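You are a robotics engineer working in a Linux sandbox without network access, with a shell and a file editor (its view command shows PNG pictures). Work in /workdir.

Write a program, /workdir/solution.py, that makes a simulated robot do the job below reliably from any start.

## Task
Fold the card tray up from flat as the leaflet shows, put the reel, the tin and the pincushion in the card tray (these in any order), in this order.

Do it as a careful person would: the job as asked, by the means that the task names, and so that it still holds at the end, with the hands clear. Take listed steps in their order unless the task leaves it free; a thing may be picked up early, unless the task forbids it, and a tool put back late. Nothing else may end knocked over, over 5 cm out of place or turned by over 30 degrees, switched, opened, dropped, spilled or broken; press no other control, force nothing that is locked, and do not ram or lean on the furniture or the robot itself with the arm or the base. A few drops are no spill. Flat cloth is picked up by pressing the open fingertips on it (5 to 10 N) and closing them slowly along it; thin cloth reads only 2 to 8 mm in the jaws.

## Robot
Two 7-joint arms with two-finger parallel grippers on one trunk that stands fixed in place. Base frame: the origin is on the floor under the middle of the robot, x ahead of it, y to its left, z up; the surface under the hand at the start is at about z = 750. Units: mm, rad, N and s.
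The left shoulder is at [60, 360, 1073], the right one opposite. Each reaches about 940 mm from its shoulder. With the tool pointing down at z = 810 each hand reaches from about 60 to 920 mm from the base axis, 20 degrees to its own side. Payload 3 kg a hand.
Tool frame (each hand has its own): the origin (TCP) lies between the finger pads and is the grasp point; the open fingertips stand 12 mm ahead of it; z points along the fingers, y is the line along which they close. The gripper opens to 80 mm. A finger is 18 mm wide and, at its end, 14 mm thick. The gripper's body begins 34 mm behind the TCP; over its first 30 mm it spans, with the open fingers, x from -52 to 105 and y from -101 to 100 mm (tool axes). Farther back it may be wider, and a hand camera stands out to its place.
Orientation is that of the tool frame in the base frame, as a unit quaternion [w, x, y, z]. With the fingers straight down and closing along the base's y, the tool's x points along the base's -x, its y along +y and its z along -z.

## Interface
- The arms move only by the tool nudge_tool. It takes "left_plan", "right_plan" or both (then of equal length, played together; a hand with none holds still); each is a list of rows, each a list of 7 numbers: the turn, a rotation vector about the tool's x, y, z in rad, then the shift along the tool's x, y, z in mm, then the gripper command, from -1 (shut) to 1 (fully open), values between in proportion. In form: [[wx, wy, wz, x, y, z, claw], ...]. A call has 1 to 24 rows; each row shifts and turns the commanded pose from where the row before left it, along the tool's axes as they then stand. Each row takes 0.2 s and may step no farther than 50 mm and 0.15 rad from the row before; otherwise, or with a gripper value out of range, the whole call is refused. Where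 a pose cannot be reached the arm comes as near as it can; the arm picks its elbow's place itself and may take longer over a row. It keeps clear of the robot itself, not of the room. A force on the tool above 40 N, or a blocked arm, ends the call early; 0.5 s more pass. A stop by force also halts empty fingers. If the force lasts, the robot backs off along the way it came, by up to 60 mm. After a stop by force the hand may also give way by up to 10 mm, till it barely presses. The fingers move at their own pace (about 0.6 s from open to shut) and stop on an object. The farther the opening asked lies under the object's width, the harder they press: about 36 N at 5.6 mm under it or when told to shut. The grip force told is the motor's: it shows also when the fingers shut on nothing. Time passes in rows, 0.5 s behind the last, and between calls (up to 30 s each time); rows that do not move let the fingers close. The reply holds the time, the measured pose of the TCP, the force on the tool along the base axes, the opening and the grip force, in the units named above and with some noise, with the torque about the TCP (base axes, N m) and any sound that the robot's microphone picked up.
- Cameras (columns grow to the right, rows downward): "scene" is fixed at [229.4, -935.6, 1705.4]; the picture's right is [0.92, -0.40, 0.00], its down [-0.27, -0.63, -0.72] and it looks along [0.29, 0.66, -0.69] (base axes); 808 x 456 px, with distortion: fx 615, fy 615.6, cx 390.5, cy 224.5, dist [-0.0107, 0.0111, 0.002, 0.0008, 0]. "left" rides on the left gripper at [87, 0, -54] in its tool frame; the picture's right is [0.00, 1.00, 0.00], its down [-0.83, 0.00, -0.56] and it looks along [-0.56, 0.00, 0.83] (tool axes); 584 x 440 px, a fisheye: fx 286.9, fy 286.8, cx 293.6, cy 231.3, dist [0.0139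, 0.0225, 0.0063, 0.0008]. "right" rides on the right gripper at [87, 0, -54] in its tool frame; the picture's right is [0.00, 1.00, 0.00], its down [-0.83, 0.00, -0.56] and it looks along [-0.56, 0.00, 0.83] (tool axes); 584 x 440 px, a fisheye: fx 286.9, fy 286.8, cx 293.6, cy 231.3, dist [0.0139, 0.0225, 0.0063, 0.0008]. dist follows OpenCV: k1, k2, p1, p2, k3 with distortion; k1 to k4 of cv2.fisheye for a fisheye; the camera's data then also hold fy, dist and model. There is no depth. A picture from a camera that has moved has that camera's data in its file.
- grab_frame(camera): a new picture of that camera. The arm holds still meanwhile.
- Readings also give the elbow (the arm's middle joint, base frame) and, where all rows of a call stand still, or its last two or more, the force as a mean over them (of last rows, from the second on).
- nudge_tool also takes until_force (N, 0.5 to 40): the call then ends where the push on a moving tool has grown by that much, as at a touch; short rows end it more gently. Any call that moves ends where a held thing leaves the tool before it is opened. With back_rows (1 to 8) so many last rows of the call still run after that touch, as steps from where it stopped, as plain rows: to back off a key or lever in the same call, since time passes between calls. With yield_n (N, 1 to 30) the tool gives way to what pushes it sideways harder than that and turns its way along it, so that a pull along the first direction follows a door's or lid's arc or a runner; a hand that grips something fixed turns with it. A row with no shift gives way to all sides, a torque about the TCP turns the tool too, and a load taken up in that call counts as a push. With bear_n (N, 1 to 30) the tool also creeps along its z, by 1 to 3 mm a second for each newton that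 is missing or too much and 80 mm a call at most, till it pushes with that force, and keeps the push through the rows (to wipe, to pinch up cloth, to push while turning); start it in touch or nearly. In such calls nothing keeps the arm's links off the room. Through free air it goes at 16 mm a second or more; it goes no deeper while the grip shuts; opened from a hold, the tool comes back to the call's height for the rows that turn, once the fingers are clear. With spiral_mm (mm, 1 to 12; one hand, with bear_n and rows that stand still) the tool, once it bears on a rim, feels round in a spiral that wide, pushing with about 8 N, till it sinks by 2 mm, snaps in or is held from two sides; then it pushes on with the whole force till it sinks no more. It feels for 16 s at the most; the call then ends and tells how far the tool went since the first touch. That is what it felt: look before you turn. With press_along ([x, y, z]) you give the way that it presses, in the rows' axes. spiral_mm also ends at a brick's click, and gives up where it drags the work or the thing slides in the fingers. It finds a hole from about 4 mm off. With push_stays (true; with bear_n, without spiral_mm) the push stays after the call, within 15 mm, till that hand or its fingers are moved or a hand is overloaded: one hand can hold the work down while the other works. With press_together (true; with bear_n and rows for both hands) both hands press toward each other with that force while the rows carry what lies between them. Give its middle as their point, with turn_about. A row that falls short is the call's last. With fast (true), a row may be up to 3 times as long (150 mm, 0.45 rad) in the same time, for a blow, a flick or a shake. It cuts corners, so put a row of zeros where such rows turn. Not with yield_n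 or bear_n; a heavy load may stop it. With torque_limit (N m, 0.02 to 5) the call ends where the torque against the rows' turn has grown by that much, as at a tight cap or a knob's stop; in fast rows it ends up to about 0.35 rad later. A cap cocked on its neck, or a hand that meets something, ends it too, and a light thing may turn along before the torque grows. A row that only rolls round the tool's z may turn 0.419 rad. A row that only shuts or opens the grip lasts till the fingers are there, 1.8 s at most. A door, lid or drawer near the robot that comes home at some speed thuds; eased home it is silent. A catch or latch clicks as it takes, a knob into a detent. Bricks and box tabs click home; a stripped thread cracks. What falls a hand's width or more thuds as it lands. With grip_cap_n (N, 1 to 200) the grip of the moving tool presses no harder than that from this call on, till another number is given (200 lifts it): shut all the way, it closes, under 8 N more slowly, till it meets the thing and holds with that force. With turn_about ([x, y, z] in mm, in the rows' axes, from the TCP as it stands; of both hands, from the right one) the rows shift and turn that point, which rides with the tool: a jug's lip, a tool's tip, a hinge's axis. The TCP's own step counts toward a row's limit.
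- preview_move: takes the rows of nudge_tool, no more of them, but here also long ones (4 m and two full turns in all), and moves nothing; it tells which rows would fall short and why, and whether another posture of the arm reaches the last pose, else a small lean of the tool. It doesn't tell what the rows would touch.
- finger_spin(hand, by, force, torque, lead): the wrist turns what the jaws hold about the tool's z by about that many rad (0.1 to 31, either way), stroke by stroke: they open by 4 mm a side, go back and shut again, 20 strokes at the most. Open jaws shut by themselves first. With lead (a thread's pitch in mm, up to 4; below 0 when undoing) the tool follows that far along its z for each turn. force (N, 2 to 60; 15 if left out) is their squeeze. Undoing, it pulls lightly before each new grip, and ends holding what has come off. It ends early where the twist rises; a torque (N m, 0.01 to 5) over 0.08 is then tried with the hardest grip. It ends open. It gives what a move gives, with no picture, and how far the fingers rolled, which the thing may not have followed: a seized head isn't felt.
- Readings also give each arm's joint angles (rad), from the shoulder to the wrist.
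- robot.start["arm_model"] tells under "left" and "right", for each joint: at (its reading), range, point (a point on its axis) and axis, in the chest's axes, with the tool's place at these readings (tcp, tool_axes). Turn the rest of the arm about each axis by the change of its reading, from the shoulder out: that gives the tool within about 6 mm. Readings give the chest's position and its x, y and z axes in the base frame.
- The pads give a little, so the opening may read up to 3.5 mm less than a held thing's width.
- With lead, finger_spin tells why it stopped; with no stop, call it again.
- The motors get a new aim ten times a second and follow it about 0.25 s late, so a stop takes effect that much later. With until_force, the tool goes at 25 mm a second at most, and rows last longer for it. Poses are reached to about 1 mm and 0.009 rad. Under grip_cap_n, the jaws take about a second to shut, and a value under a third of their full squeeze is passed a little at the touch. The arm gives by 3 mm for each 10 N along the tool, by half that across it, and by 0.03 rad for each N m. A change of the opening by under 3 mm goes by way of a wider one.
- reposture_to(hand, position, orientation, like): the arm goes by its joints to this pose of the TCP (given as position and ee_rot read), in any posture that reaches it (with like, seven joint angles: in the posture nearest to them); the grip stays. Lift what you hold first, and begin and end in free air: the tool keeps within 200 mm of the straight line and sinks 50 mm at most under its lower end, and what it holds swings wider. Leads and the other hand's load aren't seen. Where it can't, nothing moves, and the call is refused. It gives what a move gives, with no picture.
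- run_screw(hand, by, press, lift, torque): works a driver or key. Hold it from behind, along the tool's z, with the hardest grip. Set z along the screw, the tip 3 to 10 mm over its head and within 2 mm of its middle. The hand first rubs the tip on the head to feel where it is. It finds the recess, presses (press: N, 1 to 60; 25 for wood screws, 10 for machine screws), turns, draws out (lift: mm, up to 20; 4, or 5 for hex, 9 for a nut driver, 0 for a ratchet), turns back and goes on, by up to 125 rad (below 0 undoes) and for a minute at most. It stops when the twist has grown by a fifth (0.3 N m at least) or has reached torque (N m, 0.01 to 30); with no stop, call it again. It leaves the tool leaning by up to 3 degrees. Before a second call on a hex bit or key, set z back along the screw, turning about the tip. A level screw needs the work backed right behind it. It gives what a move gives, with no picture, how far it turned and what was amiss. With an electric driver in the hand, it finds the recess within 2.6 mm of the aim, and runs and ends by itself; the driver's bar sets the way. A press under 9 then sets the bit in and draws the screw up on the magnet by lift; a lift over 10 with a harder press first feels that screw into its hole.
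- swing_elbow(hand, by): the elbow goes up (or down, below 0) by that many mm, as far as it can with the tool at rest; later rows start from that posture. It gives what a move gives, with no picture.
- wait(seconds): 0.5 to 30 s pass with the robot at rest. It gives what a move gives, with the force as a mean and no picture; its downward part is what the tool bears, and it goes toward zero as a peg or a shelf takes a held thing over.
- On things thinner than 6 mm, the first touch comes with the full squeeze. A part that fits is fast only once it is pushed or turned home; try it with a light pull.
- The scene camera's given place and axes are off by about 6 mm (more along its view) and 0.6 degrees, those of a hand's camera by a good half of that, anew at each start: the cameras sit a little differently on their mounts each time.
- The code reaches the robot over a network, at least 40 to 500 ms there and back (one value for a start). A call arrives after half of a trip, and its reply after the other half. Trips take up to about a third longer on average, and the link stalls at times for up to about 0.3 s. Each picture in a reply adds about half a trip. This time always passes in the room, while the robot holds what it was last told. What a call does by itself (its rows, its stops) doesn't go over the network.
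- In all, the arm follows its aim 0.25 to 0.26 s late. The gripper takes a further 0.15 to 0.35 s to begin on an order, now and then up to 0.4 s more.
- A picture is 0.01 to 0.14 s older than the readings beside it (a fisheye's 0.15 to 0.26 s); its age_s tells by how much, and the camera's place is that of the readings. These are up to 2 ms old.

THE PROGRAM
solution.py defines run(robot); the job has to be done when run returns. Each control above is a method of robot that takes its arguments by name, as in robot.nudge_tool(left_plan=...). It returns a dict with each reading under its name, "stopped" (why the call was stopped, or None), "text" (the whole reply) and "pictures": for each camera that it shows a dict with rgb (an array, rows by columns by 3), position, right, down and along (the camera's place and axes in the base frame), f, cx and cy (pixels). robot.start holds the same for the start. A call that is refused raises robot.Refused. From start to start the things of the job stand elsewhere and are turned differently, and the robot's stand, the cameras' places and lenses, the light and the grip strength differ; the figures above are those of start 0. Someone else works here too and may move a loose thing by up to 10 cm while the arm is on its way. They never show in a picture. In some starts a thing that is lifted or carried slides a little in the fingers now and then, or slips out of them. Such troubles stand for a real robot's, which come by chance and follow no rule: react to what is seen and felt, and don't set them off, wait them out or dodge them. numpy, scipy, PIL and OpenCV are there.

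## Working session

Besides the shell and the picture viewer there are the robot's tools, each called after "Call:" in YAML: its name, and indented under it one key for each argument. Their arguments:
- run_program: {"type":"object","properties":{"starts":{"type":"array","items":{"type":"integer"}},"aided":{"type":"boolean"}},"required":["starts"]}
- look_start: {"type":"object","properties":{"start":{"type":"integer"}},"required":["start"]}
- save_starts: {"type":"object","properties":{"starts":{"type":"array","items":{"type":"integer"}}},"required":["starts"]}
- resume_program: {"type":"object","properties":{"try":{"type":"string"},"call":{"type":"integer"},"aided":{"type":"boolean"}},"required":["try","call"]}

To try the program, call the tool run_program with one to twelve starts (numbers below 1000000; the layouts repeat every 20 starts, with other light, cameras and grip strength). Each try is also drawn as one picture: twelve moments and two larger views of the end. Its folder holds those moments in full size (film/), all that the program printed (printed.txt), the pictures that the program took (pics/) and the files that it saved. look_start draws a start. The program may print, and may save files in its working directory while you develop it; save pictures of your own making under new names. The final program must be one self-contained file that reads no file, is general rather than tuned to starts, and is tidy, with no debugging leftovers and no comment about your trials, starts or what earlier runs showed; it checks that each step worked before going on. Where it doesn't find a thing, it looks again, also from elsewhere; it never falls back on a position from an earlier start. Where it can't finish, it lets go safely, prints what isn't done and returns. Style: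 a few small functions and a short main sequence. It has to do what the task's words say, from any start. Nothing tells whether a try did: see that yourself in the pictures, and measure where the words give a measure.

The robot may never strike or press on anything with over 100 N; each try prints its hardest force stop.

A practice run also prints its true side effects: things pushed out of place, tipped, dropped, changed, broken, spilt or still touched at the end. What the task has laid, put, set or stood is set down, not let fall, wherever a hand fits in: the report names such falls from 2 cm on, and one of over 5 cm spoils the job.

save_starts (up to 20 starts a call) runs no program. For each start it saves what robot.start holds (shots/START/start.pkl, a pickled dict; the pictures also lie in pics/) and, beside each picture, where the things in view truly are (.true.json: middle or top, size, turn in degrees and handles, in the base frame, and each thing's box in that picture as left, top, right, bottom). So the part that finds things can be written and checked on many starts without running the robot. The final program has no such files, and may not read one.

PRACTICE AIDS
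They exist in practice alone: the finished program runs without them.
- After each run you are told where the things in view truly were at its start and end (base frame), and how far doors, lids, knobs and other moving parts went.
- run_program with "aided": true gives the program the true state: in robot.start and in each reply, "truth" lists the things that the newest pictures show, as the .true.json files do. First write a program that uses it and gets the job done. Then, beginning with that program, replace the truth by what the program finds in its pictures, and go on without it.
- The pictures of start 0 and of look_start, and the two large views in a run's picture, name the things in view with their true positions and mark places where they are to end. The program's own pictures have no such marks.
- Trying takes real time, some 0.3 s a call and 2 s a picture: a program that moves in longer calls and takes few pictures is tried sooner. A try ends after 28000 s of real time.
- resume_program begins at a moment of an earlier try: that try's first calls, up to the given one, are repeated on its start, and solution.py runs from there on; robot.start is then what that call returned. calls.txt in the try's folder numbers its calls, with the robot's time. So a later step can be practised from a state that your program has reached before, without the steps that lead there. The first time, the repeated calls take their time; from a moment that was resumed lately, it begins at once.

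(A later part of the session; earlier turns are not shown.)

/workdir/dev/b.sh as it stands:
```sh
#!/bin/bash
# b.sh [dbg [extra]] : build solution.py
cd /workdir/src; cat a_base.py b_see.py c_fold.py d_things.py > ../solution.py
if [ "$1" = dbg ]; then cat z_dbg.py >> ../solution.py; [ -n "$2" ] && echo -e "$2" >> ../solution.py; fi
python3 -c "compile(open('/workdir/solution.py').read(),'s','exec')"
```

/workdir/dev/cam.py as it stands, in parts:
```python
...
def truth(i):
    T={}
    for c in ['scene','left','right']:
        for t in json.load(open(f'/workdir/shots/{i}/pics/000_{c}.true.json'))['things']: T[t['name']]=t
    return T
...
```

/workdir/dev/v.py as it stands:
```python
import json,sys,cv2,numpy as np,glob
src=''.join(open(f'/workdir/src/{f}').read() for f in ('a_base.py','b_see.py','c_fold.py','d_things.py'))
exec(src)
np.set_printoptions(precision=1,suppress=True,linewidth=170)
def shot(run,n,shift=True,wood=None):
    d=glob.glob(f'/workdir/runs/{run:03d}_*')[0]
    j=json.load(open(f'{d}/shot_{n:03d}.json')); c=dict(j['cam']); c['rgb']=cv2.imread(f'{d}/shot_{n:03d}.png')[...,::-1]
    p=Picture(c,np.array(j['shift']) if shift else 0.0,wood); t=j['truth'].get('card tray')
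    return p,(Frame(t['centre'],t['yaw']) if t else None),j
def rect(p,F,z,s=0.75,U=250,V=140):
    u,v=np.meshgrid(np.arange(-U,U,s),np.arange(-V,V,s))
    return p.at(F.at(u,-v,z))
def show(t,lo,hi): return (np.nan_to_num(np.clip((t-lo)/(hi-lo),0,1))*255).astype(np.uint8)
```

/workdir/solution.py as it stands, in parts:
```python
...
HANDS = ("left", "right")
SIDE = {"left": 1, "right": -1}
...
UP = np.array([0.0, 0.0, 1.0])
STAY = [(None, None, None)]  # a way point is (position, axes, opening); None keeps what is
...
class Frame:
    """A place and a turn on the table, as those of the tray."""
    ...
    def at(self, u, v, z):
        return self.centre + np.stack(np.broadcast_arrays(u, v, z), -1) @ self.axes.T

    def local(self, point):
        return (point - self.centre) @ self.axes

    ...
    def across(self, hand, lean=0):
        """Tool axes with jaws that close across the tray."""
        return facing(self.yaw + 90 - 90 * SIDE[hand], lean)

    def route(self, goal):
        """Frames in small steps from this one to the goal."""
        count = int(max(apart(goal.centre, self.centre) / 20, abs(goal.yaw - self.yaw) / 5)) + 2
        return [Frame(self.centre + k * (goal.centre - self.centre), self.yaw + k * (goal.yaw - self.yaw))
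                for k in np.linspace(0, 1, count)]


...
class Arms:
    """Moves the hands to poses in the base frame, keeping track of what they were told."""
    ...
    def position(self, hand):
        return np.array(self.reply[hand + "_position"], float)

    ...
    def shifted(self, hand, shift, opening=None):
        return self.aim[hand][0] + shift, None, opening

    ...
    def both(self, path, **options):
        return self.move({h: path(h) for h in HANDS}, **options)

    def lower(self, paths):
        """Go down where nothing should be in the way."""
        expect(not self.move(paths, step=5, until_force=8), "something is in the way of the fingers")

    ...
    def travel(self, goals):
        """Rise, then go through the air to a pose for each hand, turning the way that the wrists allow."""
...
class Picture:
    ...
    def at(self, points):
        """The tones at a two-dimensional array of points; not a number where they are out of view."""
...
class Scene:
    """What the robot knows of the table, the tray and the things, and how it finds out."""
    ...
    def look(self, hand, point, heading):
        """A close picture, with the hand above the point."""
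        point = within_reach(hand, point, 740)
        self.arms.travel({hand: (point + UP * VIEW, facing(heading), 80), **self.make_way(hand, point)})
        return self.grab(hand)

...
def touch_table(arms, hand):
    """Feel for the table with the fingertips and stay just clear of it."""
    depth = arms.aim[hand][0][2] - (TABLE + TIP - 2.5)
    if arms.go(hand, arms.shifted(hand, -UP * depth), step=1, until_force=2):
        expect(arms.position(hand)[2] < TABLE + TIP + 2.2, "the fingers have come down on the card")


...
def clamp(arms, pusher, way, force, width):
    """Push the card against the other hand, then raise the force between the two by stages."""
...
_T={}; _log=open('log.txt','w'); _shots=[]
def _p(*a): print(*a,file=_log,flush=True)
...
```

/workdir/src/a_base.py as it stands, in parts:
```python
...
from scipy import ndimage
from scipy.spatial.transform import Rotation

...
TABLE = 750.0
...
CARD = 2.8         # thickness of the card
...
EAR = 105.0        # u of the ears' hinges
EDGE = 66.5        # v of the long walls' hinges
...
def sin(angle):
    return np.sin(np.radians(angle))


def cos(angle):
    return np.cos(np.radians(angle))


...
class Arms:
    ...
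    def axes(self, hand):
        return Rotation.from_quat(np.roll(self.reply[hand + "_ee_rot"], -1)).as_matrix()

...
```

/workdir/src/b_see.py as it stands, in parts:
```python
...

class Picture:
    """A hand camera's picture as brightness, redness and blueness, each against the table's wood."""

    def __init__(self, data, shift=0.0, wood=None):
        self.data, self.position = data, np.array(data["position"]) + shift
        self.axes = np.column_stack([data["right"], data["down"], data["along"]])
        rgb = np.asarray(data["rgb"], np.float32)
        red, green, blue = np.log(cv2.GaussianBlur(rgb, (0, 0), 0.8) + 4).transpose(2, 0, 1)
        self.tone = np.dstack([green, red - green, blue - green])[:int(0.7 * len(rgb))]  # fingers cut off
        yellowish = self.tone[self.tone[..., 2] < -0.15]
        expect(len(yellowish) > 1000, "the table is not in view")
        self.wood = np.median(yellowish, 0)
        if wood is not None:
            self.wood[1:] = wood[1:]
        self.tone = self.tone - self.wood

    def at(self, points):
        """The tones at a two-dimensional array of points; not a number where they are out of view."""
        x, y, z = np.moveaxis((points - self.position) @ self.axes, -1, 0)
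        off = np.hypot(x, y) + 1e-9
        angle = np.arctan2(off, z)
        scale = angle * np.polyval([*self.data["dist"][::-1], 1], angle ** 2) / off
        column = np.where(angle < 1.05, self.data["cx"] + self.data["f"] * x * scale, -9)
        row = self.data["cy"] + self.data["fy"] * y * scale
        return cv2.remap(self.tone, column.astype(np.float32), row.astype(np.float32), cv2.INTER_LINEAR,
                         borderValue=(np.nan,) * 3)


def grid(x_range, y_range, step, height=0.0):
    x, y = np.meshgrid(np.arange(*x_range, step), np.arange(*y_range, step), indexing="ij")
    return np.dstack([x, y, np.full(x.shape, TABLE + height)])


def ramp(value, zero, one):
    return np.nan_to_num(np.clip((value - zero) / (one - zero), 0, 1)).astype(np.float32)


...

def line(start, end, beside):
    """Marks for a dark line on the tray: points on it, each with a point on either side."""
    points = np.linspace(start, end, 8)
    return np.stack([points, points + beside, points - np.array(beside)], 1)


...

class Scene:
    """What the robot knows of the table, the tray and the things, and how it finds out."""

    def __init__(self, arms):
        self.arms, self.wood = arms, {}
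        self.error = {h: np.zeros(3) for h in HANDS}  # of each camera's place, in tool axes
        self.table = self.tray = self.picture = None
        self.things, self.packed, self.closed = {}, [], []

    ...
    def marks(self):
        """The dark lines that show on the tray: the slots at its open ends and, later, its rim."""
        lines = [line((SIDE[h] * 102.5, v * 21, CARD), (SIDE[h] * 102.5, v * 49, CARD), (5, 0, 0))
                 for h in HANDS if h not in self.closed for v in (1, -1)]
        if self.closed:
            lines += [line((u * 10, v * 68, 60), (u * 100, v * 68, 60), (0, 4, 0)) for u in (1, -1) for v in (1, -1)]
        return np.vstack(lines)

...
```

```bash
cd /workdir && cat > dev/x1.py <<'E'
def truth_tray(scene):
    scene.look('left',scene.tray.centre,scene.tray.yaw+90); t=_T['card tray']; scene.tray=Frame(t['centre'],t['yaw']); _p('TRAY',t['centre'],t['yaw']); return scene.tray
def slide(scene,spot,N,step,lift=6):
    arms=scene.arms; tray=scene.tray; _p('===== slide',N,step,spot.centre,spot.yaw)
    def beside_ear(frame, hand, u, z):
        return frame.at(SIDE[hand] * u, 90, z), frame.across(hand, -2), 0
    arms.travel({h: beside_ear(tray, h, 190, 140) for h in HANDS})
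    arms.both(lambda h: [beside_ear(tray, h, 183, 65)])
    arms.lower({h: [beside_ear(tray, h, 183, 18)] for h in HANDS})
    for hand in HANDS:
        touch_table(arms, hand)
    clamp(arms, tray.near, -SIDE[tray.near] * tray.u, 8, 350)
    arms.both(lambda h: STAY*2+[arms.shifted(h,UP*lift)]+STAY*2, step=1.5, bear_n=9, press_together=True)
    arms.both(lambda h: STAY*5, bear_n=N, press_together=True)
    tray=Frame(tray.at(np.mean([tray.local(arms.position(h))[0] for h in HANDS]),0,0),tray.yaw)
    grips = {h: tray.local(arms.aim[h][0]) for h in HANDS}
    arms.both(lambda h: [(f.at(*grips[h]), f.across(h, -2), None) for f in tray.route(spot)] + STAY * 2, step=step,
              bear_n=N, press_together=True,resume=1)
    scene.tray = spot
    arms.both(lambda h: STAY, bear_n=N, press_together=True)
    arms.both(lambda h: [beside_ear(spot, h, 188, 20), beside_ear(spot, h, 192, 140)], step=20, resume=1)
    truth_tray(scene)
def _run0(robot):
    scene=Scene(Arms(robot)); t=_T['card tray']; scene.tray=Frame(t['centre'],t['yaw'])
    slide(scene,Frame((550,0),55),16,10)
    slide(scene,Frame((500,0),125),16,10)
    slide(scene,Frame((580,-20),80),16,20)
    slide(scene,Frame((480,20),55),12,7)
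E
dev/b.sh dbg; cat dev/x1.py >> solution.py
```

```text
(no output)
```

Call:
run_program:
  starts: [0]
  aided: true

```text
start 0: the program ran to its end; ended at 132 s after 62 calls; force stops 0; side effects: none; picture: runs/045_start0/film.png
truly, at the start (base frame, mm): card tray middle [562.0, -28.0, 751.0], turned 78.0 degrees; reel middle [585.0, -404.0, 774.0], turned -109.0 degrees; card tray inside top [558.0, -28.0, 753.0], turned 78.0 degrees; tin middle [502.0, -370.0, 764.0], turned 116.0 degrees; pincushion middle [598.0, 286.0, 767.0], turned 129.0 degrees; card tray left inner wall middle [521.0, -226.0, 751.0], turned to 0.0 degrees (shut 90.0, open 0.0); card tray right wall top middle [597.0, 138.0, 751.0], turned to 0.0 degrees (shut 90.0, open 0.0); card tray right inner wall middle [603.0, 169.0, 751.0], turned to 0.0 degrees (shut 90.0, open 0.0); card tray right outer wall middle [590.0, 106.0, 751.0], turned to 0.0 degrees (shut 90.0, open 0.0); card tray right back ear middle [497.0, 123.0, 751.0], turned to 0.0 degrees (shut 90.0, open 0.0); card tray left wall top middle [528.0, -195.0, 751.0], turned to 0.0 degrees (shut 90.0, open 0.0); card tray left outer wall middle [534.0, -163.0, 751.0], turned to 0.0 degrees (shut 90.0, open 0.0); card tray left front ear middle [627.0, -179.0, 751.0], turned to 0.0 degrees (shut 90.0, open 0.0); card tray right front ear middle [682.0, 84.0, 751.0], turned to 0.0 degrees (shut 90.0, open 0.0); card tray left back ear middle [443.0, -141.0, 751.0], turned to 0.0 degrees (shut 90.0, open 0.0); card tray back wall middle [468.0, -9.0, 751.0], turned to 0.0 degrees (shut 90.0, open 0.0)
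truly, at the end (base frame, mm): card tray middle [481.0, 19.0, 752.0], turned 55.0 degrees; reel middle [585.0, -404.0, 774.0], turned -109.0 degrees; card tray inside top [478.0, 22.0, 753.0], turned 55.0 degrees; tin middle [502.0, -370.0, 764.0], turned 116.0 degrees; pincushion middle [598.0, 286.0, 767.0], turned 129.0 degrees; card tray back wall middle [403.0, 74.0, 752.0], turned to 0.0 degrees (shut 90.0, open 0.0); card tray front wall middle [560.0, -35.0, 752.0], turned to 0.0 degrees (shut 90.0, open 0.0); card tray left outer wall middle [403.0, -94.0, 752.0], turned to 0.0 degrees (shut 90.0, open 0.0); card tray right outer wall middle [560.0, 132.0, 752.0], turned to -0.0 degrees (shut 90.0, open 0.0); card tray left back ear middle [327.0, -38.0, 752.0], turned to 0.5 degrees (shut 90.0, open 0.0); card tray left front ear middle [482.0, -145.0, 752.0], turned to 0.0 degrees (shut 90.0, open 0.0); card tray left wall top middle [385.0, -120.0, 752.0], turned to -0.0 degrees (shut 90.0, open 0.0); card tray right back ear middle [481.0, 184.0, 752.0], turned to 0.6 degrees (shut 90.0, open 0.0); card tray right front ear middle [635.0, 76.0, 752.0], turned to 0.0 degrees (shut 90.0, open 0.0); card tray right wall top middle [578.0, 159.0, 751.0], turned to 0.0 degrees (shut 90.0, open 0.0); card tray left inner wall middle [366.0, -146.0, 752.0], turned to -0.0 degrees (shut 90.0, open 0.0)
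truly, parts that move: card tray left inner wall turns from 90 (shut) to 0 (open) degrees: 0 at the start, 0 to 0 on the way, -0 at the end; card tray right wall top turns from 90 (shut) to 0 (open) degrees: 0 at the start, 0 to 0 on the way, 0 at the end; card tray right inner wall turns from 90 (shut) to 0 (open) degrees: 0 at the start, 0 to 0 on the way, -0 at the end; card tray right outer wall turns from 90 (shut) to 0 (open) degrees: 0 at the start, 0 to 0 on the way, -0 at the end; card tray right back ear turns from 90 (shut) to 0 (open) degrees: 0 at the start, 0 to 7.3 on the way, 0.6 at the end; card tray left wall top turns from 90 (shut) to 0 (open) degrees: 0 at the start, 0 to 0 on the way, -0 at the end; card tray left outer wall turns from 90 (shut) to 0 (open) degrees: 0 at the start, 0 to 0 on the way, 0 at the end; card tray left front ear turns from 90 (shut) to 0 (open) degrees: 0 at the start, 0 to 0 on the way, 0 at the end
```

```bash
cd /workdir && grep -E "=====|TRAY|LOOK|bear_n|TROUBLE" runs/045_start0/log.txt | cut -c1-230
```

```text
===== slide 16 10 [550.   0. 750.] 55
6 clamp<slide {'bear_n': 8.0} l* p[168.4  88.8  13.1] F[-0.3 -0.3  0.1] w0.0 | r p[-183.8   89.9   12.7] F[-0.   0.1 -0.2] w0.1 
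7 clamp<slide {'bear_n': 8.0} l* p[165.5  89.8  13. ] F[6.8 0.6 0.4] w0.0 | r p[-185.9   90.    12.7] F[-7.6 -0.1  1.8] w0.1 
8 slide<<module> {'bear_n': 9, 'press_together': True} l* p[164.9  89.3  18.2] F[8.3 0.2 0.8] w0.0 | r* p[-186.1   90.4   18. ] F[-8.6  0.2  0.3] w0.1 
9 slide<<module> {'bear_n': 16, 'press_together': True} l* p[165.   89.7  17.7] F[15.3 -1.1  1.4] w0.0 | r* p[-186.    90.4   16.9] F[-16.4  -0.4   1.5] w0.1 
10 slide<<module> {'bear_n': 16, 'press_together': True} l* p[220.7  29.5  19.7] F[14.2 -6.7  1.1] w0.0 | r* p[-100.7  170.    16.5] F[-13.8   5.6   0.5] w0.1 
11 slide<<module> {'bear_n': 16, 'press_together': True} l* p[175.5  87.5  19.6] F[15.8 -0.1  1. ] w0.0 | r* p[-175.2   91.2   16.5] F[-15.8  -0.3   0.8] w0.1 
15 LOOK left 
TRAY [552.0, -2.0, 751.0] 55.0
===== slide 16 10 [500.   0. 750.] 125
21 clamp<slide {'bear_n': 8.0} l* p[168.4  88.9  12.8] F[-0.4 -0.1  0.2] w0.0 | r p[-184.1   91.3   12.8] F[-0.3  0.   0.8] w0.1 
22 clamp<slide {'bear_n': 8.0} l* p[165.4  89.2  13.3] F[ 6.1  0.2 -1.1] w0.0 | r p[-186.1   91.5   12.8] F[-5.   0.   2.1] w0.1 
23 slide<<module> {'bear_n': 9, 'press_together': True} l* p[164.6  88.9  19.5] F[ 8.4 -1.1  0.1] w0.0 | r* p[-186.2   91.8   17.5] F[-8.3 -0.3  1. ] w0.1 
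24 slide<<module> {'bear_n': 16, 'press_together': True} l* p[164.5  89.   20.5] F[15.7 -1.9  1.5] w0.0 | r* p[-185.5   91.4   16.6] F[-17.   -0.6   0.9] w0.1 
25 slide<<module> {'bear_n': 16, 'press_together': True} l* p[  4.4 229.5  16.9] F[ 9.3 13.7  0.8] w0.0 | r* p[-200.   -55.2   19.8] F[ -9.9 -12.    0.9] w0.1 
26 slide<<module> {'bear_n': 16, 'press_together': True} l* p[-56.9 241.1  15.8] F[ 6.7 14.6  0.3] w0.0 | r* p[-170.   -90.9   20.4] F[ -6.4 -14.4   0.8] w0.1 
27 slide<<module> {'bear_n': 16, 'press_together': True} l* p[175.6  94.4  15.8] F[17.1 -0.3  0.7] w0.0 | r* p[-175.    87.3   20.4] F[-15.5  -0.4   1.2] w0.1 
31 LOOK left 
TRAY [499.0, 4.0, 751.0] 128.0
===== slide 16 20 [580. -20. 750.] 80
37 clamp<slide {'bear_n': 8.0} l p[183.3  89.7  10.4] F[4.4 1.1 0.5] w0.1 | r* p[-168.3   89.8   13.2] F[-4.5  0.7 -0.3] w0.1 
38 clamp<slide {'bear_n': 8.0} l p[184.5  89.8  10.1] F[ 7.1 -0.1 -0.1] w0.1 | r* p[-167.    90.1   13.3] F[-7.7 -0.1  0.6] w0.1 
39 slide<<module> {'bear_n': 9, 'press_together': True} l* p[184.5  90.1  15.7] F[10.   0.   0.3] w0.1 | r* p[-166.2   90.7   19.2] F[-10.2   0.3   0.4] w0.1 
40 slide<<module> {'bear_n': 16, 'press_together': True} l* p[184.2  90.1  15.3] F[17.8  0.3  0.5] w0.1 | r* p[-166.3   90.4   19.4] F[-16.7   0.    1.3] w0.1 
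41 slide<<module> {'bear_n': 16, 'press_together': True} l* p[ 113.  -121.6   17.8] F[  9.5 -11.2   1.8] w0.1 | r* p[-115.8  143.9   17.2] F[-10.4  11.3   0.3] w0.1 
42 slide<<module> {'bear_n': 16, 'press_together': True} l* p[176.   86.3  17.3] F[16.9  0.1  1.5] w0.1 | r* p[-174.7   94.    17.1] F[-16.9   0.2   1. ] w0.1 
46 LOOK left 
TRAY [580.0, -23.0, 752.0] 78.0
===== slide 12 7 [480.  20. 750.] 55
52 clamp<slide {'bear_n': 8.0} l* p[169.   89.8  12.9] F[ 3.1 -0.2 -1. ] w0.0 | r p[-182.5   87.9   12.7] F[-4.2  0.9  1.2] w0.1 
53 clamp<slide {'bear_n': 8.0} l* p[168.   89.3  12.9] F[ 6.7  1.4 -0.3] w0.0 | r p[-183.2   87.8   12.6] F[-6.5 -0.1  1.4] w0.1 
54 slide<<module> {'bear_n': 9, 'press_together': True} l* p[167.4  89.3  18.5] F[9.1 0.5 0.3] w0.0 | r* p[-183.    88.1   18. ] F[-8.3  0.4  0.4] w0.1 
55 slide<<module> {'bear_n': 12, 'press_together': True} l* p[167.8  89.1  18.3] F[12.3  0.5 -0.3] w0.0 | r* p[-182.5   88.3   18. ] F[-12.5   0.2  -0.2] w0.1 
56 slide<<module> {'bear_n': 12, 'press_together': True} l* p[207.8 113.   18.7] F[12.1 -4.   0.8] w0.0 | r* p[-125.8  220.    16.8] F[-12.6   4.    0.3] w0.1 
57 slide<<module> {'bear_n': 12, 'press_together': True} l* p[216.6 119.2  19.2] F[10.6 -4.5  1.2] w0.0 | r* p[-105.7  257.1   18. ] F[-11.1   4.1   0.3] w0.1 
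58 slide<<module> {'bear_n': 12, 'press_together': True} l* p[175.   87.8  19.2] F[10.9  0.2  1.6] w0.0 | r* p[-175.6   88.8   18. ] F[-12.8   0.    0. ] w0.1 
62 LOOK left 
TRAY [481.0, 19.0, 752.0] 55.0
```

```bash
cd /workdir && python3 - <<'E'
exec(open('/workdir/dev/v.py').read())
def edge(p,F,a,b,n,ch='c',R=9):
    pts=np.linspace(a,b,12); d=np.arange(-R,R,.25)
    P=pts[:,None]+d[None,:,None]*np.array(n)
    t=p.at(F.at(*np.moveaxis(P,-1,0))); c=np.nanmean(t[...,1]+.6*t[...,2] if ch=='c' else t[...,0],0)
    g=-ndimage.gaussian_filter1d(c,4,order=1,mode='nearest'); i=np.argmax(g)
    return d[i], c[max(0,i-14)]-c[min(len(c)-1,i+14)]
for n in (8,11,14,17,49,79,107,147):
    p,F,j=shot(43,n,False); o=[]
    for nm,f in (('end',lambda s,w:edge(p,F,(s*228,w*3,2.8),(s*228,w*18,2.8),(s,0,0))),('tab',lambda s,w:edge(p,F,(s*228,w*25,2.8),(s*228,w*45,2.8),(s,0,0))),('s185',lambda s,w:edge(p,F,(s*180,w*60,2.8),(s*195,w*60,2.8),(0,w,0))),('s215',lambda s,w:edge(p,F,(s*208,w*60,2.8),(s*223,w*60,2.8),(0,w,0)))):
        r=np.array([f(s,w) for s in (1,-1) for w in (1,-1)]); o.append(f'{nm} {r[:,0]} m{r[:,0].mean():.1f} c{r[:,1].min():.2f}')
    print(n,j['hand'],' | '.join(o))
for n in (202,247,269,291):
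    p,F,j=shot(43,n,False)
    print(n,'out',[np.round(edge(p,F,(s*108,-50,63),(s*108,50,63),(s,0,0)),2).tolist() for s in (1,-1)],'in',[np.round(edge(p,F,(s*100,-50,63),(s*100,50,63),(-s,0,0),'b'),2).tolist() for s in (1,-1)],'rim',[np.round(edge(p,F,(-80,w*68,60),(80,w*68,60),(0,w,0)),2).tolist() for w in (1,-1)])
E
awk '/===== crease/{f=1} /===== close_end/{f=0} f' runs/043_start0/log.txt | grep -E "^[0-9]+ (crease_walls|bend_wall|fold_ears|LOOK)" | cut -c1-200
```

```text
8 left end [-9. -9. -9. -9.] m-9.0 cnan | tab [-9. -9. -9. -9.] m-9.0 cnan | s185 [-9.  -9.   3.5  1.2] m-3.3 cnan | s215 [-9.  -9.   1.8  0.5] m-3.9 cnan
11 left end [-6.  -5.8  6.5  6. ] m0.2 c0.07 | tab [-4.2 -3.   7.5  7.5] m1.9 c0.04 | s185 [3.2 1.5 1.  5.5] m2.8 c0.08 | s215 [ 2.2  0.  -0.2  4.2] m1.6 c0.06
14 right end [-9. -9. -9. -9.] m-9.0 cnan | tab [-9. -9. -9. -9.] m-9.0 cnan | s185 [ 2.   5.2 -9.  -9. ] m-2.7 cnan | s215 [-9. -9. -9. -9.] m-9.0 cnan
17 right end [0.2 0.5 7.5 7.2] m3.9 c0.05 | tab [2.2 3.  7.8 7.8] m5.2 c0.01 | s185 [7.2 0.  5.  2.8] m3.8 c0.06 | s215 [ 6.  -2.2  3.2  1.8] m2.2 c0.07
49 left end [-5.  -4.2  4.5  5. ] m0.1 c0.06 | tab [-2.2 -2.5  6.8  6.5] m2.1 c0.06 | s185 [2.8 1.2 0.5 5.5] m2.5 c0.08 | s215 [ 1.8 -0.8 -0.5  4.5] m1.2 c0.07
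79 left end [-5.  -5.8  5.2  6. ] m0.1 c0.06 | tab [-3.  -3.   7.   7.5] m2.1 c0.04 | s185 [0.  4.  3.2 3.5] m2.7 c0.08 | s215 [-1.8  3.   1.8  1.8] m1.2 c0.07
107 left end [-4.  -3.5  4.2  4.2] m0.2 c0.06 | tab [-2.  -2.   6.   6.5] m2.1 c0.06 | s185 [2.5 1.5 0.5 5.5] m2.5 c0.08 | s215 [ 1.2  0.  -1.   4.8] m1.2 c0.07
147 left end [-3.8 -4.8  4.8  5.5] m0.4 c0.06 | tab [-2.  -2.   6.8  7.2] m2.5 c0.04 | s185 [0.2 4.5 3.2 3.5] m2.9 c0.09 | s215 [-1.8  3.8  1.5  2. ] m1.4 c0.07
202 out [[-4.25, 0.1], [-0.5, 0.01]] in [[4.0, 0.44], [-6.0, 0.23]] rim [[3.75, 0.06], [3.25, 0.09]]
247 out [[-4.5, 0.09], [2.75, 0.1]] in [[4.75, 0.47], [-3.0, 0.64]] rim [[2.75, 0.08], [2.75, 0.09]]
269 out [[-4.75, 0.1], [3.25, 0.1]] in [[4.75, 0.42], [-3.25, 0.57]] rim [[3.0, 0.08], [2.75, 0.09]]
291 out [[-4.5, 0.1], [3.25, 0.1]] in [[4.5, 0.4], [-3.0, 0.62]] rim [[2.0, 0.07], [3.0, 0.09]]
52 LOOK left 
61 crease_walls<fold_tray {'bear_n': 27, 'press_together': True} l* p[  0.1 134.6  34.4] F[-0.9 26.   4.4] w80.1 | r* p[  -0.5 -118.5   42.8] F[ -2.5 -21.4   8. ] w80.2 
62 crease_walls<fold_tray  l* p[ -1.  145.   31.7] F[-0.1 -0.4 -1. ] w80.1 | r* p[  -0.9 -143.3   32.5] F[-0.4  0.4  0.7] w80.2 
66 LOOK left BW=6 FW=11
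73 crease_walls<fold_tray {'bear_n': 26, 'press_together': True} l* p[  1.3 134.3  29.5] F[-0.4 24.6  3.9] w80.1 | r* p[  -0.8 -117.    40.1] F[ -0.4 -19.6   9.3] w80.2 
74 crease_walls<fold_tray {'bear_n': 18, 'press_together': True} l* p[  1.2 122.3  48.9] F[ 0.7 14.5  6.8] w80.1 | r* p[   0.4 -104.4   53.9] F[-1.8 -8.9  6.7] w80.2 
75 crease_walls<fold_tray  l* p[ -1.  148.3  32.3] F[ 0.8  0.4 -0.3] w80.1 | r* p[  -0.5 -147.2   33.2] F[0.4 0.1 0.5] w80.2 
79 LOOK left BW=18 FW=25
83 bend_wall<fold_tray  l* p[  1.  131.8  16.9] F[ 0.3  0.6 -0.4] w80.1 | r* p[   1.7 -127.9   15.3] F[-0.5 -1.1  0.2] w80.2 
84 bend_wall<fold_tray  l* p[ 0.2 92.8 57.2] F[0.2 4.4 0.3] w80.1 | r* p[   1.8 -130.6   17.2] F[-0.4 -6.3  1.8] w80.2 
85 bend_wall<fold_tray  l* p[ 0.6 58.7 44.7] F[-0.2  3.4  4.2] w80.1 | r* p[   1.9 -130.    16.7] F[-0.5 -5.7  1.7] w80.2 
86 bend_wall<fold_tray  l* p[ 0.  54.3 40.2] F[1.2 2.5 5.1] w80.1 | r* p[   1.7 -129.6   16.5] F[-0.5 -5.   1.8] w80.2 
87 bend_wall<fold_tray  l* p[-0.3 50.5 37.1] F[1.6 2.5 6.1] w80.1 | r* p[   1.7 -129.5   16.5] F[-0.8 -3.   1.6] w80.2 
88 bend_wall<fold_tray  l* p[-0.4 48.5 35. ] F[-0.4  4.4  9.6] w80.1 | r* p[   1.6 -129.4   16.6] F[ 0.  -4.8  2.7] w80.2 
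89 bend_wall<fold_tray  l* p[  1.1 123.1  45.3] F[0.1 0.9 0. ] w80.1 | r* p[   1.2 -142.    17.6] F[-0.1  0.3 -0.5] w80.2 
90 bend_wall<fold_tray  l* p[ 60.8 143.6 138.8] F[-0.9 -0.5 -0.1] w80.1 | r* p[ -60.8 -142.4  136.6] F[-0.6  0.4  0.2] w80.2 
93 LOOK left BW=76 FW=25
97 bend_wall<fold_tray  l* p[ 0.8 77.1 24.5] F[-0.4  5.1 -0.1] w80.1 | r* p[  -0.7 -132.    17.2] F[-1.  -5.1  0.3] w80.2 
98 bend_wall<fold_tray  l* p[ 0.7 77.1 23.8] F[ 0.5  4.4 -1.4] w80.1 | r* p[  0.1 -94.1  60.3] F[-1.1 -3.3  1.7] w80.2 
99 bend_wall<fold_tray  l* p[ 0.5 77.7 24.3] F[ 0.7  6.5 -0.3] w80.1 | r* p[ -0.5 -61.1  43.5] F[-0.5 -5.2  0.4] w80.1 
100 bend_wall<fold_tray  l* p[ 0.5 77.5 24.5] F[-0.4  5.6  0.6] w80.1 | r* p[ -0.2 -56.8  38.6] F[-1.1 -5.9  0. ] w80.2 
101 bend_wall<fold_tray  l* p[ 0.7 77.2 24.8] F[-0.7  4.9  0.3] w80.1 | r* p[  0.3 -53.6  36. ] F[-1.5 -5.2  4.8] w80.1 
102 bend_wall<fold_tray  l* p[ 0.5 77.2 24.8] F[0.5 5.9 1.4] w80.1 | r* p[  0.  -51.8  34.8] F[ 1.2 -6.5  4.8] w80.1 
103 bend_wall<fold_tray  l* p[  0.6 120.7  30.4] F[ 0.1 -1.3 -0.1] w80.1 | r* p[   0.6 -120.6   44.8] F[ 0.3  1.  -0.5] w80.2 
104 bend_wall<fold_tray  l* p[ 61.8 143.  135.8] F[-0.4  0.4 -0.1] w80.1 | r* p[ -59.1 -144.7  137.7] F[0.2 0.4 0.1] w80.2 
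107 LOOK left BW=76 FW=76
113 fold_ears<fold_tray  l* p[152.1 -95.6  87.9] F[0.3 0.2 1.1] w0.2 | r p[-78.6 -68.9  33.5] F[-4.4  2.8 15. ] w2.7 
115 fold_ears<fold_tray  l* p[ 77.8 -32.1  44.2] F[-0.1  0.1  0.1] w0.2 | r p[-78.2 -69.   33.3] F[-1.2  1.6 13.7] w2.7 
116 fold_ears<fold_tray  l* p[ 76.8 -33.   43. ] F[-1.1  0.5  1.3] w0.2 | r p[-78.1 -68.9  33.3] F[-2.5 -0.2 10.6] w2.7 
117 fold_ears<fold_tray  l* p[145.  -40.9  92.7] F[ 0.5 -0.   0. ] w0.2 | r p[-78.  -68.9  33.2] F[-2.3  0.2 12.1] w2.7 
118 fold_ears<fold_tray  l* p[147.  107.4  92.7] F[-0.5 -0.5  0.4] w0.2 | r p[-78.  -68.9  33.1] F[-3.6  0.7 14.8] w2.7 
120 fold_ears<fold_tray  l* p[82.3 32.9 42.9] F[-0.2 -0.1  0.7] w0.2 | r p[-77.7 -69.2  33. ] F[-2.1  1.6 16.7] w2.7 
121 fold_ears<fold_tray  l* p[75.1 37.7 42.6] F[0.8 0.1 0. ] w0.2 | r p[-77.6 -69.1  32.9] F[-1.9  0.8 15.5] w2.7 
122 fold_ears<fold_tray  l* p[143.   48.8  92.9] F[ 0.3 -0.3  0.1] w0.2 | r p[-77.6 -69.2  32.9] F[-0.6 -0.7 12.3] w2.7 
127 LOOK left BW=71 FW=76 RBE=80 RFE=83 RWT=1
133 fold_ears<fold_tray  l p[75.7 67.6 34.4] F[-0.9  2.  11.2] w2.7 | r* p[-147.8   96.    92.3] F[0.5 1.3 0. ] w0.1 
135 fold_ears<fold_tray  l p[75.7 67.  34.2] F[ 0.4  2.4 14.6] w2.7 | r* p[-77.   30.7  45.2] F[ 0.  -0.6  2. ] w0.1 
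136 fold_ears<fold_tray  l p[75.7 67.2 34.2] F[ 0.5  1.  13.5] w2.7 | r* p[-76.4  32.7  41.8] F[ 0.7 -0.5  0.6] w0.1 
137 fold_ears<fold_tray  l p[75.8 67.1 34.1] F[ 1.2  1.6 12. ] w2.7 | r* p[-146.    43.5   90.9] F[-0.6 -0.2 -1.2] w0.1 
138 fold_ears<fold_tray  l p[75.8 67.1 34.1] F[-0.3  1.4 14.3] w2.7 | r* p[-149.5 -108.    90.5] F[ 0.6 -0.2 -0.7] w0.1 
140 fold_ears<fold_tray  l p[75.8 67.1 33.9] F[-0.8  2.2 15.8] w2.7 | r* p[-82.9 -33.8  41.2] F[-0.7  0.6  0.9] w0.1 
141 fold_ears<fold_tray  l p[75.8 67.  33.9] F[ 0.8  1.1 14. ] w2.7 | r* p[-76.1 -38.5  40.8] F[-1.9  0.7  0.7] w0.1 
142 fold_ears<fold_tray  l p[75.8 67.  33.9] F[ 0.5  0.9 14.8] w2.7 | r* p[-145.5  -46.1   91.6] F[-0.1 -0.3 -0.1] w0.1 <stdin>:5: RuntimeWarning: Mean of empty slice
```

```bash
cd /workdir && python3 - <<'E'
import re
s=open('src/b_see.py').read()
a=s.index('def line(start, end, beside):'); b=s.index('class Scene:')
new='''def edge(start, end, inward, tone):
    """Marks along an edge: each a point inside, a point outside, and the tone that the inside has more of."""
    points = np.linspace(start, end, 8)
    return np.stack([points + inward, points - inward, np.tile(tone, (8, 1))], 1)


def tray_marks(closed, flat):
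    """The edges that show on the tray when the ends of the hands in `closed` are closed."""
    edges = []
    for hand, w in itertools.product(HANDS, (1, -1)):
        s = SIDE[hand]
        u, v = np.array([2.0 * s, 0, 0]), np.array([0, 2.0 * w, 0])
        if hand in closed:
            edges += [edge((s * 107.3, w * 4, 63), (s * 107.3, w * 55, 63), -u, CARD_TONE),
                      edge((s * 100.7, w * 4, 63), (s * 100.7, w * 55, 63), u, LIGHT_TONE),
                      edge((s * 5, w * 70.5, 60), (s * 85, w * 70.5, 60), -v, CARD_TONE)]
        else:
            edges += [edge((s * (102.5 + 2 * k), w * 24, CARD), (s * (102.5 + 2 * k), w * 46, CARD), k * u, LIGHT_TONE)
                      for k in (1, -1)]
            edges += [edge((s * 178, w * 63, CARD), (s * 224, w * 61, CARD), -v, CARD_TONE),
                      edge((s * 229, w * 2, CARD), (s * 229, w * 56, CARD), -u, CARD_TONE)]
        if flat:
            edges += [edge((s * 5, w * 125, CARD), (s * 100, w * 125, CARD), -v, CARD_TONE)]
    return np.vstack(edges)


def ear_marks(hand, wall, wall_angle, ear_angle):
    """The top edge of an ear: seen from over the tray, the ear is darker than the flap behind it."""
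    upward = np.array([0, wall * cos(wall_angle), sin(wall_angle)])
    inward = np.array([0, -wall * sin(wall_angle), cos(wall_angle)])
    onward = np.array([SIDE[hand] * cos(ear_angle), 0, 0]) + sin(ear_angle) * inward
    hinge = np.array([SIDE[hand] * EAR, wall * EDGE, CARD])
    return edge(hinge + 57 * upward + 12 * onward, hinge + 50 * upward + 46 * onward, -9 * upward, -LIGHT_TONE)


def contrast(picture, frame, marks, shifts=np.zeros((1, 3))):
    """For each shift of the frame, how well the marks lie on edges in the picture (0 to 1)."""
    points = frame.centre + marks[:, :2].reshape(-1, 3) @ frame.axes.T
    tones = picture.at(points + shifts[:, None])
    return ramp(((tones[:, ::2] - tones[:, 1::2]) * marks[:, 2]).sum(-1), 0, 1).mean(1)


def fit_marks(picture, guess, marks, reach):
    """The frame within reach of the guess in which the marks fit the picture best, and how well they do."""
    shifts = grid((-reach, reach + 1), (-reach, reach + 1), 3.0, -TABLE).reshape(-1, 3)
    yaws = guess.yaw + np.arange(-6 - reach // 8, 7 + reach // 8, 1.5)
    fits = np.array([contrast(picture, Frame(guess.centre, yaw), marks, shifts) for yaw in yaws])
    yaw, shift = np.unravel_index(fits.argmax(), fits.shape)
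    start = np.array([*shifts[shift], yaws[yaw]])
    best = minimize(lambda x: -contrast(picture, Frame(guess.centre, x[3]), marks, x[None, :3])[0], start,
                    method="Nelder-Mead",
                    options={"initial_simplex": start + np.vstack([np.diag([2, 2, 3, 1]), -np.ones(4)]), "xatol": 0.05})
    return Frame(guess.centre + best.x[:3], best.x[3]), -best.fun


'''
s=s[:a]+new+s[b:]
s=s.replace('''class Picture:''','''# Weights on brightness, redness and blueness that tell the card from the wood, and light from shade.
CARD_TONE, LIGHT_TONE = np.array([0, 10, 6]), np.array([1.5, 0, 0])


class Picture:''')
open('src/b_see.py','w').write(s)
s=open('src/a_base.py').read()
s=s.replace("from scipy.spatial","from scipy.optimize import minimize\nfrom scipy.spatial")
open('src/a_base.py','w').write(s)
E
python3 - <<'E'
exec(open('/workdir/dev/v.py').read())
import time
rng=np.random.default_rng(0)
for n in (8,11,14,17,20,32,49,66,79,93,107,127,147,202,247,269,291):
    p,F,j=shot(43,n,False); m=tray_marks(j['closed'],n<60); o=[]
    for reach in (15,15,120):
        G=Frame(F.centre+rng.uniform(-.7,.7,3)*reach,F.yaw+rng.uniform(-5,5)); t=time.time()
        R,f=fit_marks(p,G,m,reach); o.append(f'{F.local(R.centre)[:2]} {R.yaw-F.yaw:.1f} f{f:.2f} {time.time()-t:.1f}s')
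    G=Frame(F.centre+(45,35,0),F.yaw); R,f=fit_marks(p,G,m,15)
    ears=[max((round(float(contrast(p,R0,ear_marks(h,w,W,E))[0]),2),W,E) for W in range(65,95,5) for E in range(55,115,4)) for R0 in [fit_marks(p,F,m,15)[0]] for h in HANDS for w in (1,-1)] if 90<n<210 else ''
    print(n,j['hand'],' | '.join(o),'false %.2f'%f,ears)
E
```

```text
8 left [-3.3  2.2] 0.6 f0.41 0.0s | [-3.3  2.2] 0.4 f0.41 0.0s | [-3.2  2.3] 0.5 f0.41 5.1s false 0.06 
11 left [-5.  -1.4] 0.4 f0.61 0.0s | [-5.  -1.3] 0.4 f0.61 0.0s | [-4.9 -1.4] 0.4 f0.61 5.2s false 0.08 
14 right [-3.7 -2.7] 0.4 f0.48 0.0s | [-3.7 -2.5] 0.3 f0.48 0.0s | [-3.8 -2.6] 0.3 f0.48 5.2s false 0.06 
17 right [-3.2  3.5] 0.4 f0.71 0.0s | [-3.2  3.4] 0.4 f0.71 0.0s | [-3.2  3.4] 0.4 f0.71 5.0s false 0.07 
20 left [-4.7 -1.3] 0.4 f0.62 0.0s | [-4.7 -1.3] 0.4 f0.62 0.0s | [-4.7 -1.3] 0.5 f0.62 4.6s false 0.08 
32 left [-4.9 -0.8] 0.3 f0.62 0.0s | [-4.9 -0.8] 0.3 f0.62 0.0s | [-4.9 -0.8] 0.3 f0.62 5.0s false 0.13 
49 left [-4.1 -1.4] 0.4 f0.62 0.0s | [-4.1 -1.4] 0.4 f0.62 0.0s | [-4.1 -1.3] 0.4 f0.62 5.0s false 0.13 
66 left [-3.6 -1.5] -0.2 f0.61 0.0s | [-3.7 -1.6] -0.2 f0.61 0.0s | [-3.6 -1.5] -0.2 f0.61 4.2s false 0.05 
79 left [-4.7 -1.6] -0.3 f0.64 0.0s | [-4.7 -1.5] -0.3 f0.64 0.0s | [-4.7 -1.5] -0.3 f0.64 4.2s false 0.05 
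93 left [-3.9 -2. ] 0.1 f0.63 0.0s | [-3.8 -1.8] 0.1 f0.62 0.0s | [-3.9 -1.9] 0.2 f0.62 3.9s false 0.08 [(0.21, 65, 55), (0.1, 80, 111), (0.16, 65, 55), (0.1, 65, 87)]
107 left [-3.6 -1.4] 0.4 f0.61 0.0s | [-3.5 -1.4] 0.4 f0.61 0.0s | [-3.6 -1.4] 0.4 f0.61 4.0s false 0.07 [(0.27, 65, 55), (0.17, 75, 111), (0.31, 65, 55), (0.35, 65, 111)]
127 left [-4.1 -2.2] 0.1 f0.57 0.0s | [-4.1 -2.1] 0.1 f0.57 0.0s | [-4.1 -2.2] 0.1 f0.57 4.5s false 0.14 [(0.62, 85, 79), (0.98, 65, 95), (0.11, 65, 111), (0.41, 65, 99)]
147 left [-4.2 -1.7] -0.4 f0.61 0.0s | [-4.2 -1.7] -0.4 f0.61 0.0s | [-4.2 -1.6] -0.4 f0.61 4.5s false 0.10 [(0.7, 65, 91), (0.99, 65, 91), (0.99, 65, 91), (0.93, 65, 95)]
202 left [-3.3 -0.4] 0.2 f0.59 0.0s | [-3.4 -2.1] -0.3 f0.59 0.0s | [-3.4 -2.1] -0.3 f0.59 4.1s false 0.12 [(0.79, 70, 95), (0.89, 70, 99), (0.94, 75, 91), (0.98, 70, 95)]
247 left [-3.7 -0.6] -0.2 f0.72 0.0s | [-3.7 -0.6] -0.2 f0.72 0.0s | [-3.7 -0.6] -0.1 f0.72 3.3s false 0.22 
269 left [-3.9 -0.3] -0.4 f0.70 0.0s | [-3.9 -0.4] -0.4 f0.70 0.0s | [-4.  -0.4] -0.4 f0.70 3.5s false 0.22 
291 left [-3.8 -0.8] -0.5 f0.72 0.0s | [-3.7 -0.8] -0.5 f0.72 0.0s | [-3.8 -0.7] -0.5 f0.72 3.1s false 0.22 
```

```bash
cd /workdir && cat dev/t1.py | head -50; python3 - <<'E'
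import sys; sys.path.insert(0,'/workdir/dev')
import cam, numpy as np
for i in range(20):
    t=cam.truth(i); c=t['card tray']; o=f"{i:2d} tray {c['centre'][0]:.0f},{c['centre'][1]:.0f} {c['yaw']%180:.0f} "
    for n in ('reel','tin','pincushion'):
        if n in t:
            p=t[n]['centre']; d=min(np.hypot(p[0]-60,p[1]-s*360) for s in (1,-1)); o+=f"| {n} {p[0]:.0f},{p[1]:.0f} d{d:.0f} "
    print(o)
E
```

```text
import sys,time; sys.path.insert(0,'/workdir/dev')
import cam
exec(''.join(open('/workdir/src/'+f).read() for f in ('a_base.py','b_see.py','c_fold.py','d_things.py')))
tiles=[]
for i in range(20):
    s=cam.start(i); T=cam.truth(i); t0=time.time()
    P=[Picture(s['pictures'][h]) for h in HANDS]; sc=Scene(None); tb=sc.table=Table(P); sc.tray=tb.find_blank()
    sc.things={n:np.array([*T[n]['centre'][:2],750.]) for n in THINGS}
    G=choose_spot(sc); route=sc.tray.route(G); out=f'{i} blank {sc.tray.centre[:2]} {sc.tray.yaw} spot {G.centre[:2]} {G.yaw}'
    im=np.ascontiguousarray(np.dstack([tb.top*120,np.nan_to_num(tb.blue*500+60).clip(0,255),(tb.maps['leaflet']<0)*255]).astype(np.uint8)[::-1,::-1])
    px=lambda p:(int((800-p[1])/4),int((1100-p[0])/4))
    for a,b,z in FOLDING: cv2.polylines(im,[np.array([px(G.at(a*i,b*j,0)) for i,j in((1,1),(1,-1),(-1,-1),(-1,1))])],True,(255,255,255) if z==0 else (150,150,150))
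    for n in THINGS:
        cv2.circle(im,px(sc.things[n]),6,(0,0,255))
        if in_the_way(n,sc.things[n],route,20):
            try: p=choose_parking(sc,n,hand_for(sc,n),route); cv2.line(im,px(p),px(sc.things[n]),(0,0,255),2); sc.things[n]=p; out+=f' park {n} {p[:2]}'
            except Trouble as e: out+=' '+str(e)
    print(out,f'{time.time()-t0:.1f}s'); tiles.append(im)
cv2.imwrite('/workdir/pics/v.png',np.vstack([np.hstack(tiles[r*4:r*4+4]) for r in range(5)]))
 0 tray 562,-28 78 | reel 585,-404 d527 | tin 502,-370 d442 | pincushion 598,286 d543 
 1 tray 509,111 87 | reel 375,-224 d343 | tin 366,-105 d398 | pincushion 448,476 d405 
 2 tray 552,45 119 | reel 758,-112 d741 | tin 570,-260 d520 | pincushion 667,288 d611 
 3 tray 687,-63 98 | reel 704,-436 d648 | tin 818,-465 d765 | pincushion 811,167 d775 
 4 tray 566,66 70 | reel 490,-282 d437 | tin 575,-265 d524 | pincushion 663,372 d603 
 5 tray 618,15 72 | reel 593,-273 d540 | tin 689,-255 d638 | pincushion 469,142 d463 
 6 tray 565,-183 83 | reel 411,-426 d357 | tin 771,-293 d714 | pincushion 507,211 d471 
 7 tray 617,1 107 | reel 569,-274 d516 | tin 674,-262 d622 | pincushion 740,398 d681 
 8 tray 538,32 98 | reel 718,-235 d670 | tin 520,-336 d461 | pincushion 670,355 d610 
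 9 tray 656,-37 35 | reel 653,-291 d597 | tin 573,-301 d516 | pincushion 568,366 d508 
10 tray 562,-11 128 | reel 412,-232 d375 | tin 565,-296 d509 | pincushion 563,459 d513 
11 tray 534,67 74 | reel 564,-291 d509 | tin 657,-258 d606 | pincushion 566,355 d506 
12 tray 468,-33 62 | reel 388,-329 d329 | tin 591,-314 d533 | pincushion 503,308 d446 
13 tray 444,48 64 | reel 675,-218 d631 | tin 483,-351 d423 | pincushion 602,391 d543 
14 tray 574,-32 134 | reel 596,-257 d546 | tin 501,-312 d444 | pincushion 547,384 d488 
15 tray 634,183 132 | reel 585,-284 d530 | tin 647,-110 d638 | pincushion 734,381 d674 
16 tray 733,-23 97 | reel 639,-372 d579 | tin 745,-346 d685 | pincushion 851,274 d796 
17 tray 645,57 60 | reel 532,-352 d472 | tin 587,-228 d543 | pincushion 585,376 d525 
18 tray 458,69 97 | reel 659,-118 d646 | tin 454,-230 d415 | pincushion 715,408 d657 
19 tray 469,57 109 | reel 433,-280 d381 | tin 354,-244 d316 | pincushion 462,339 d403 
```

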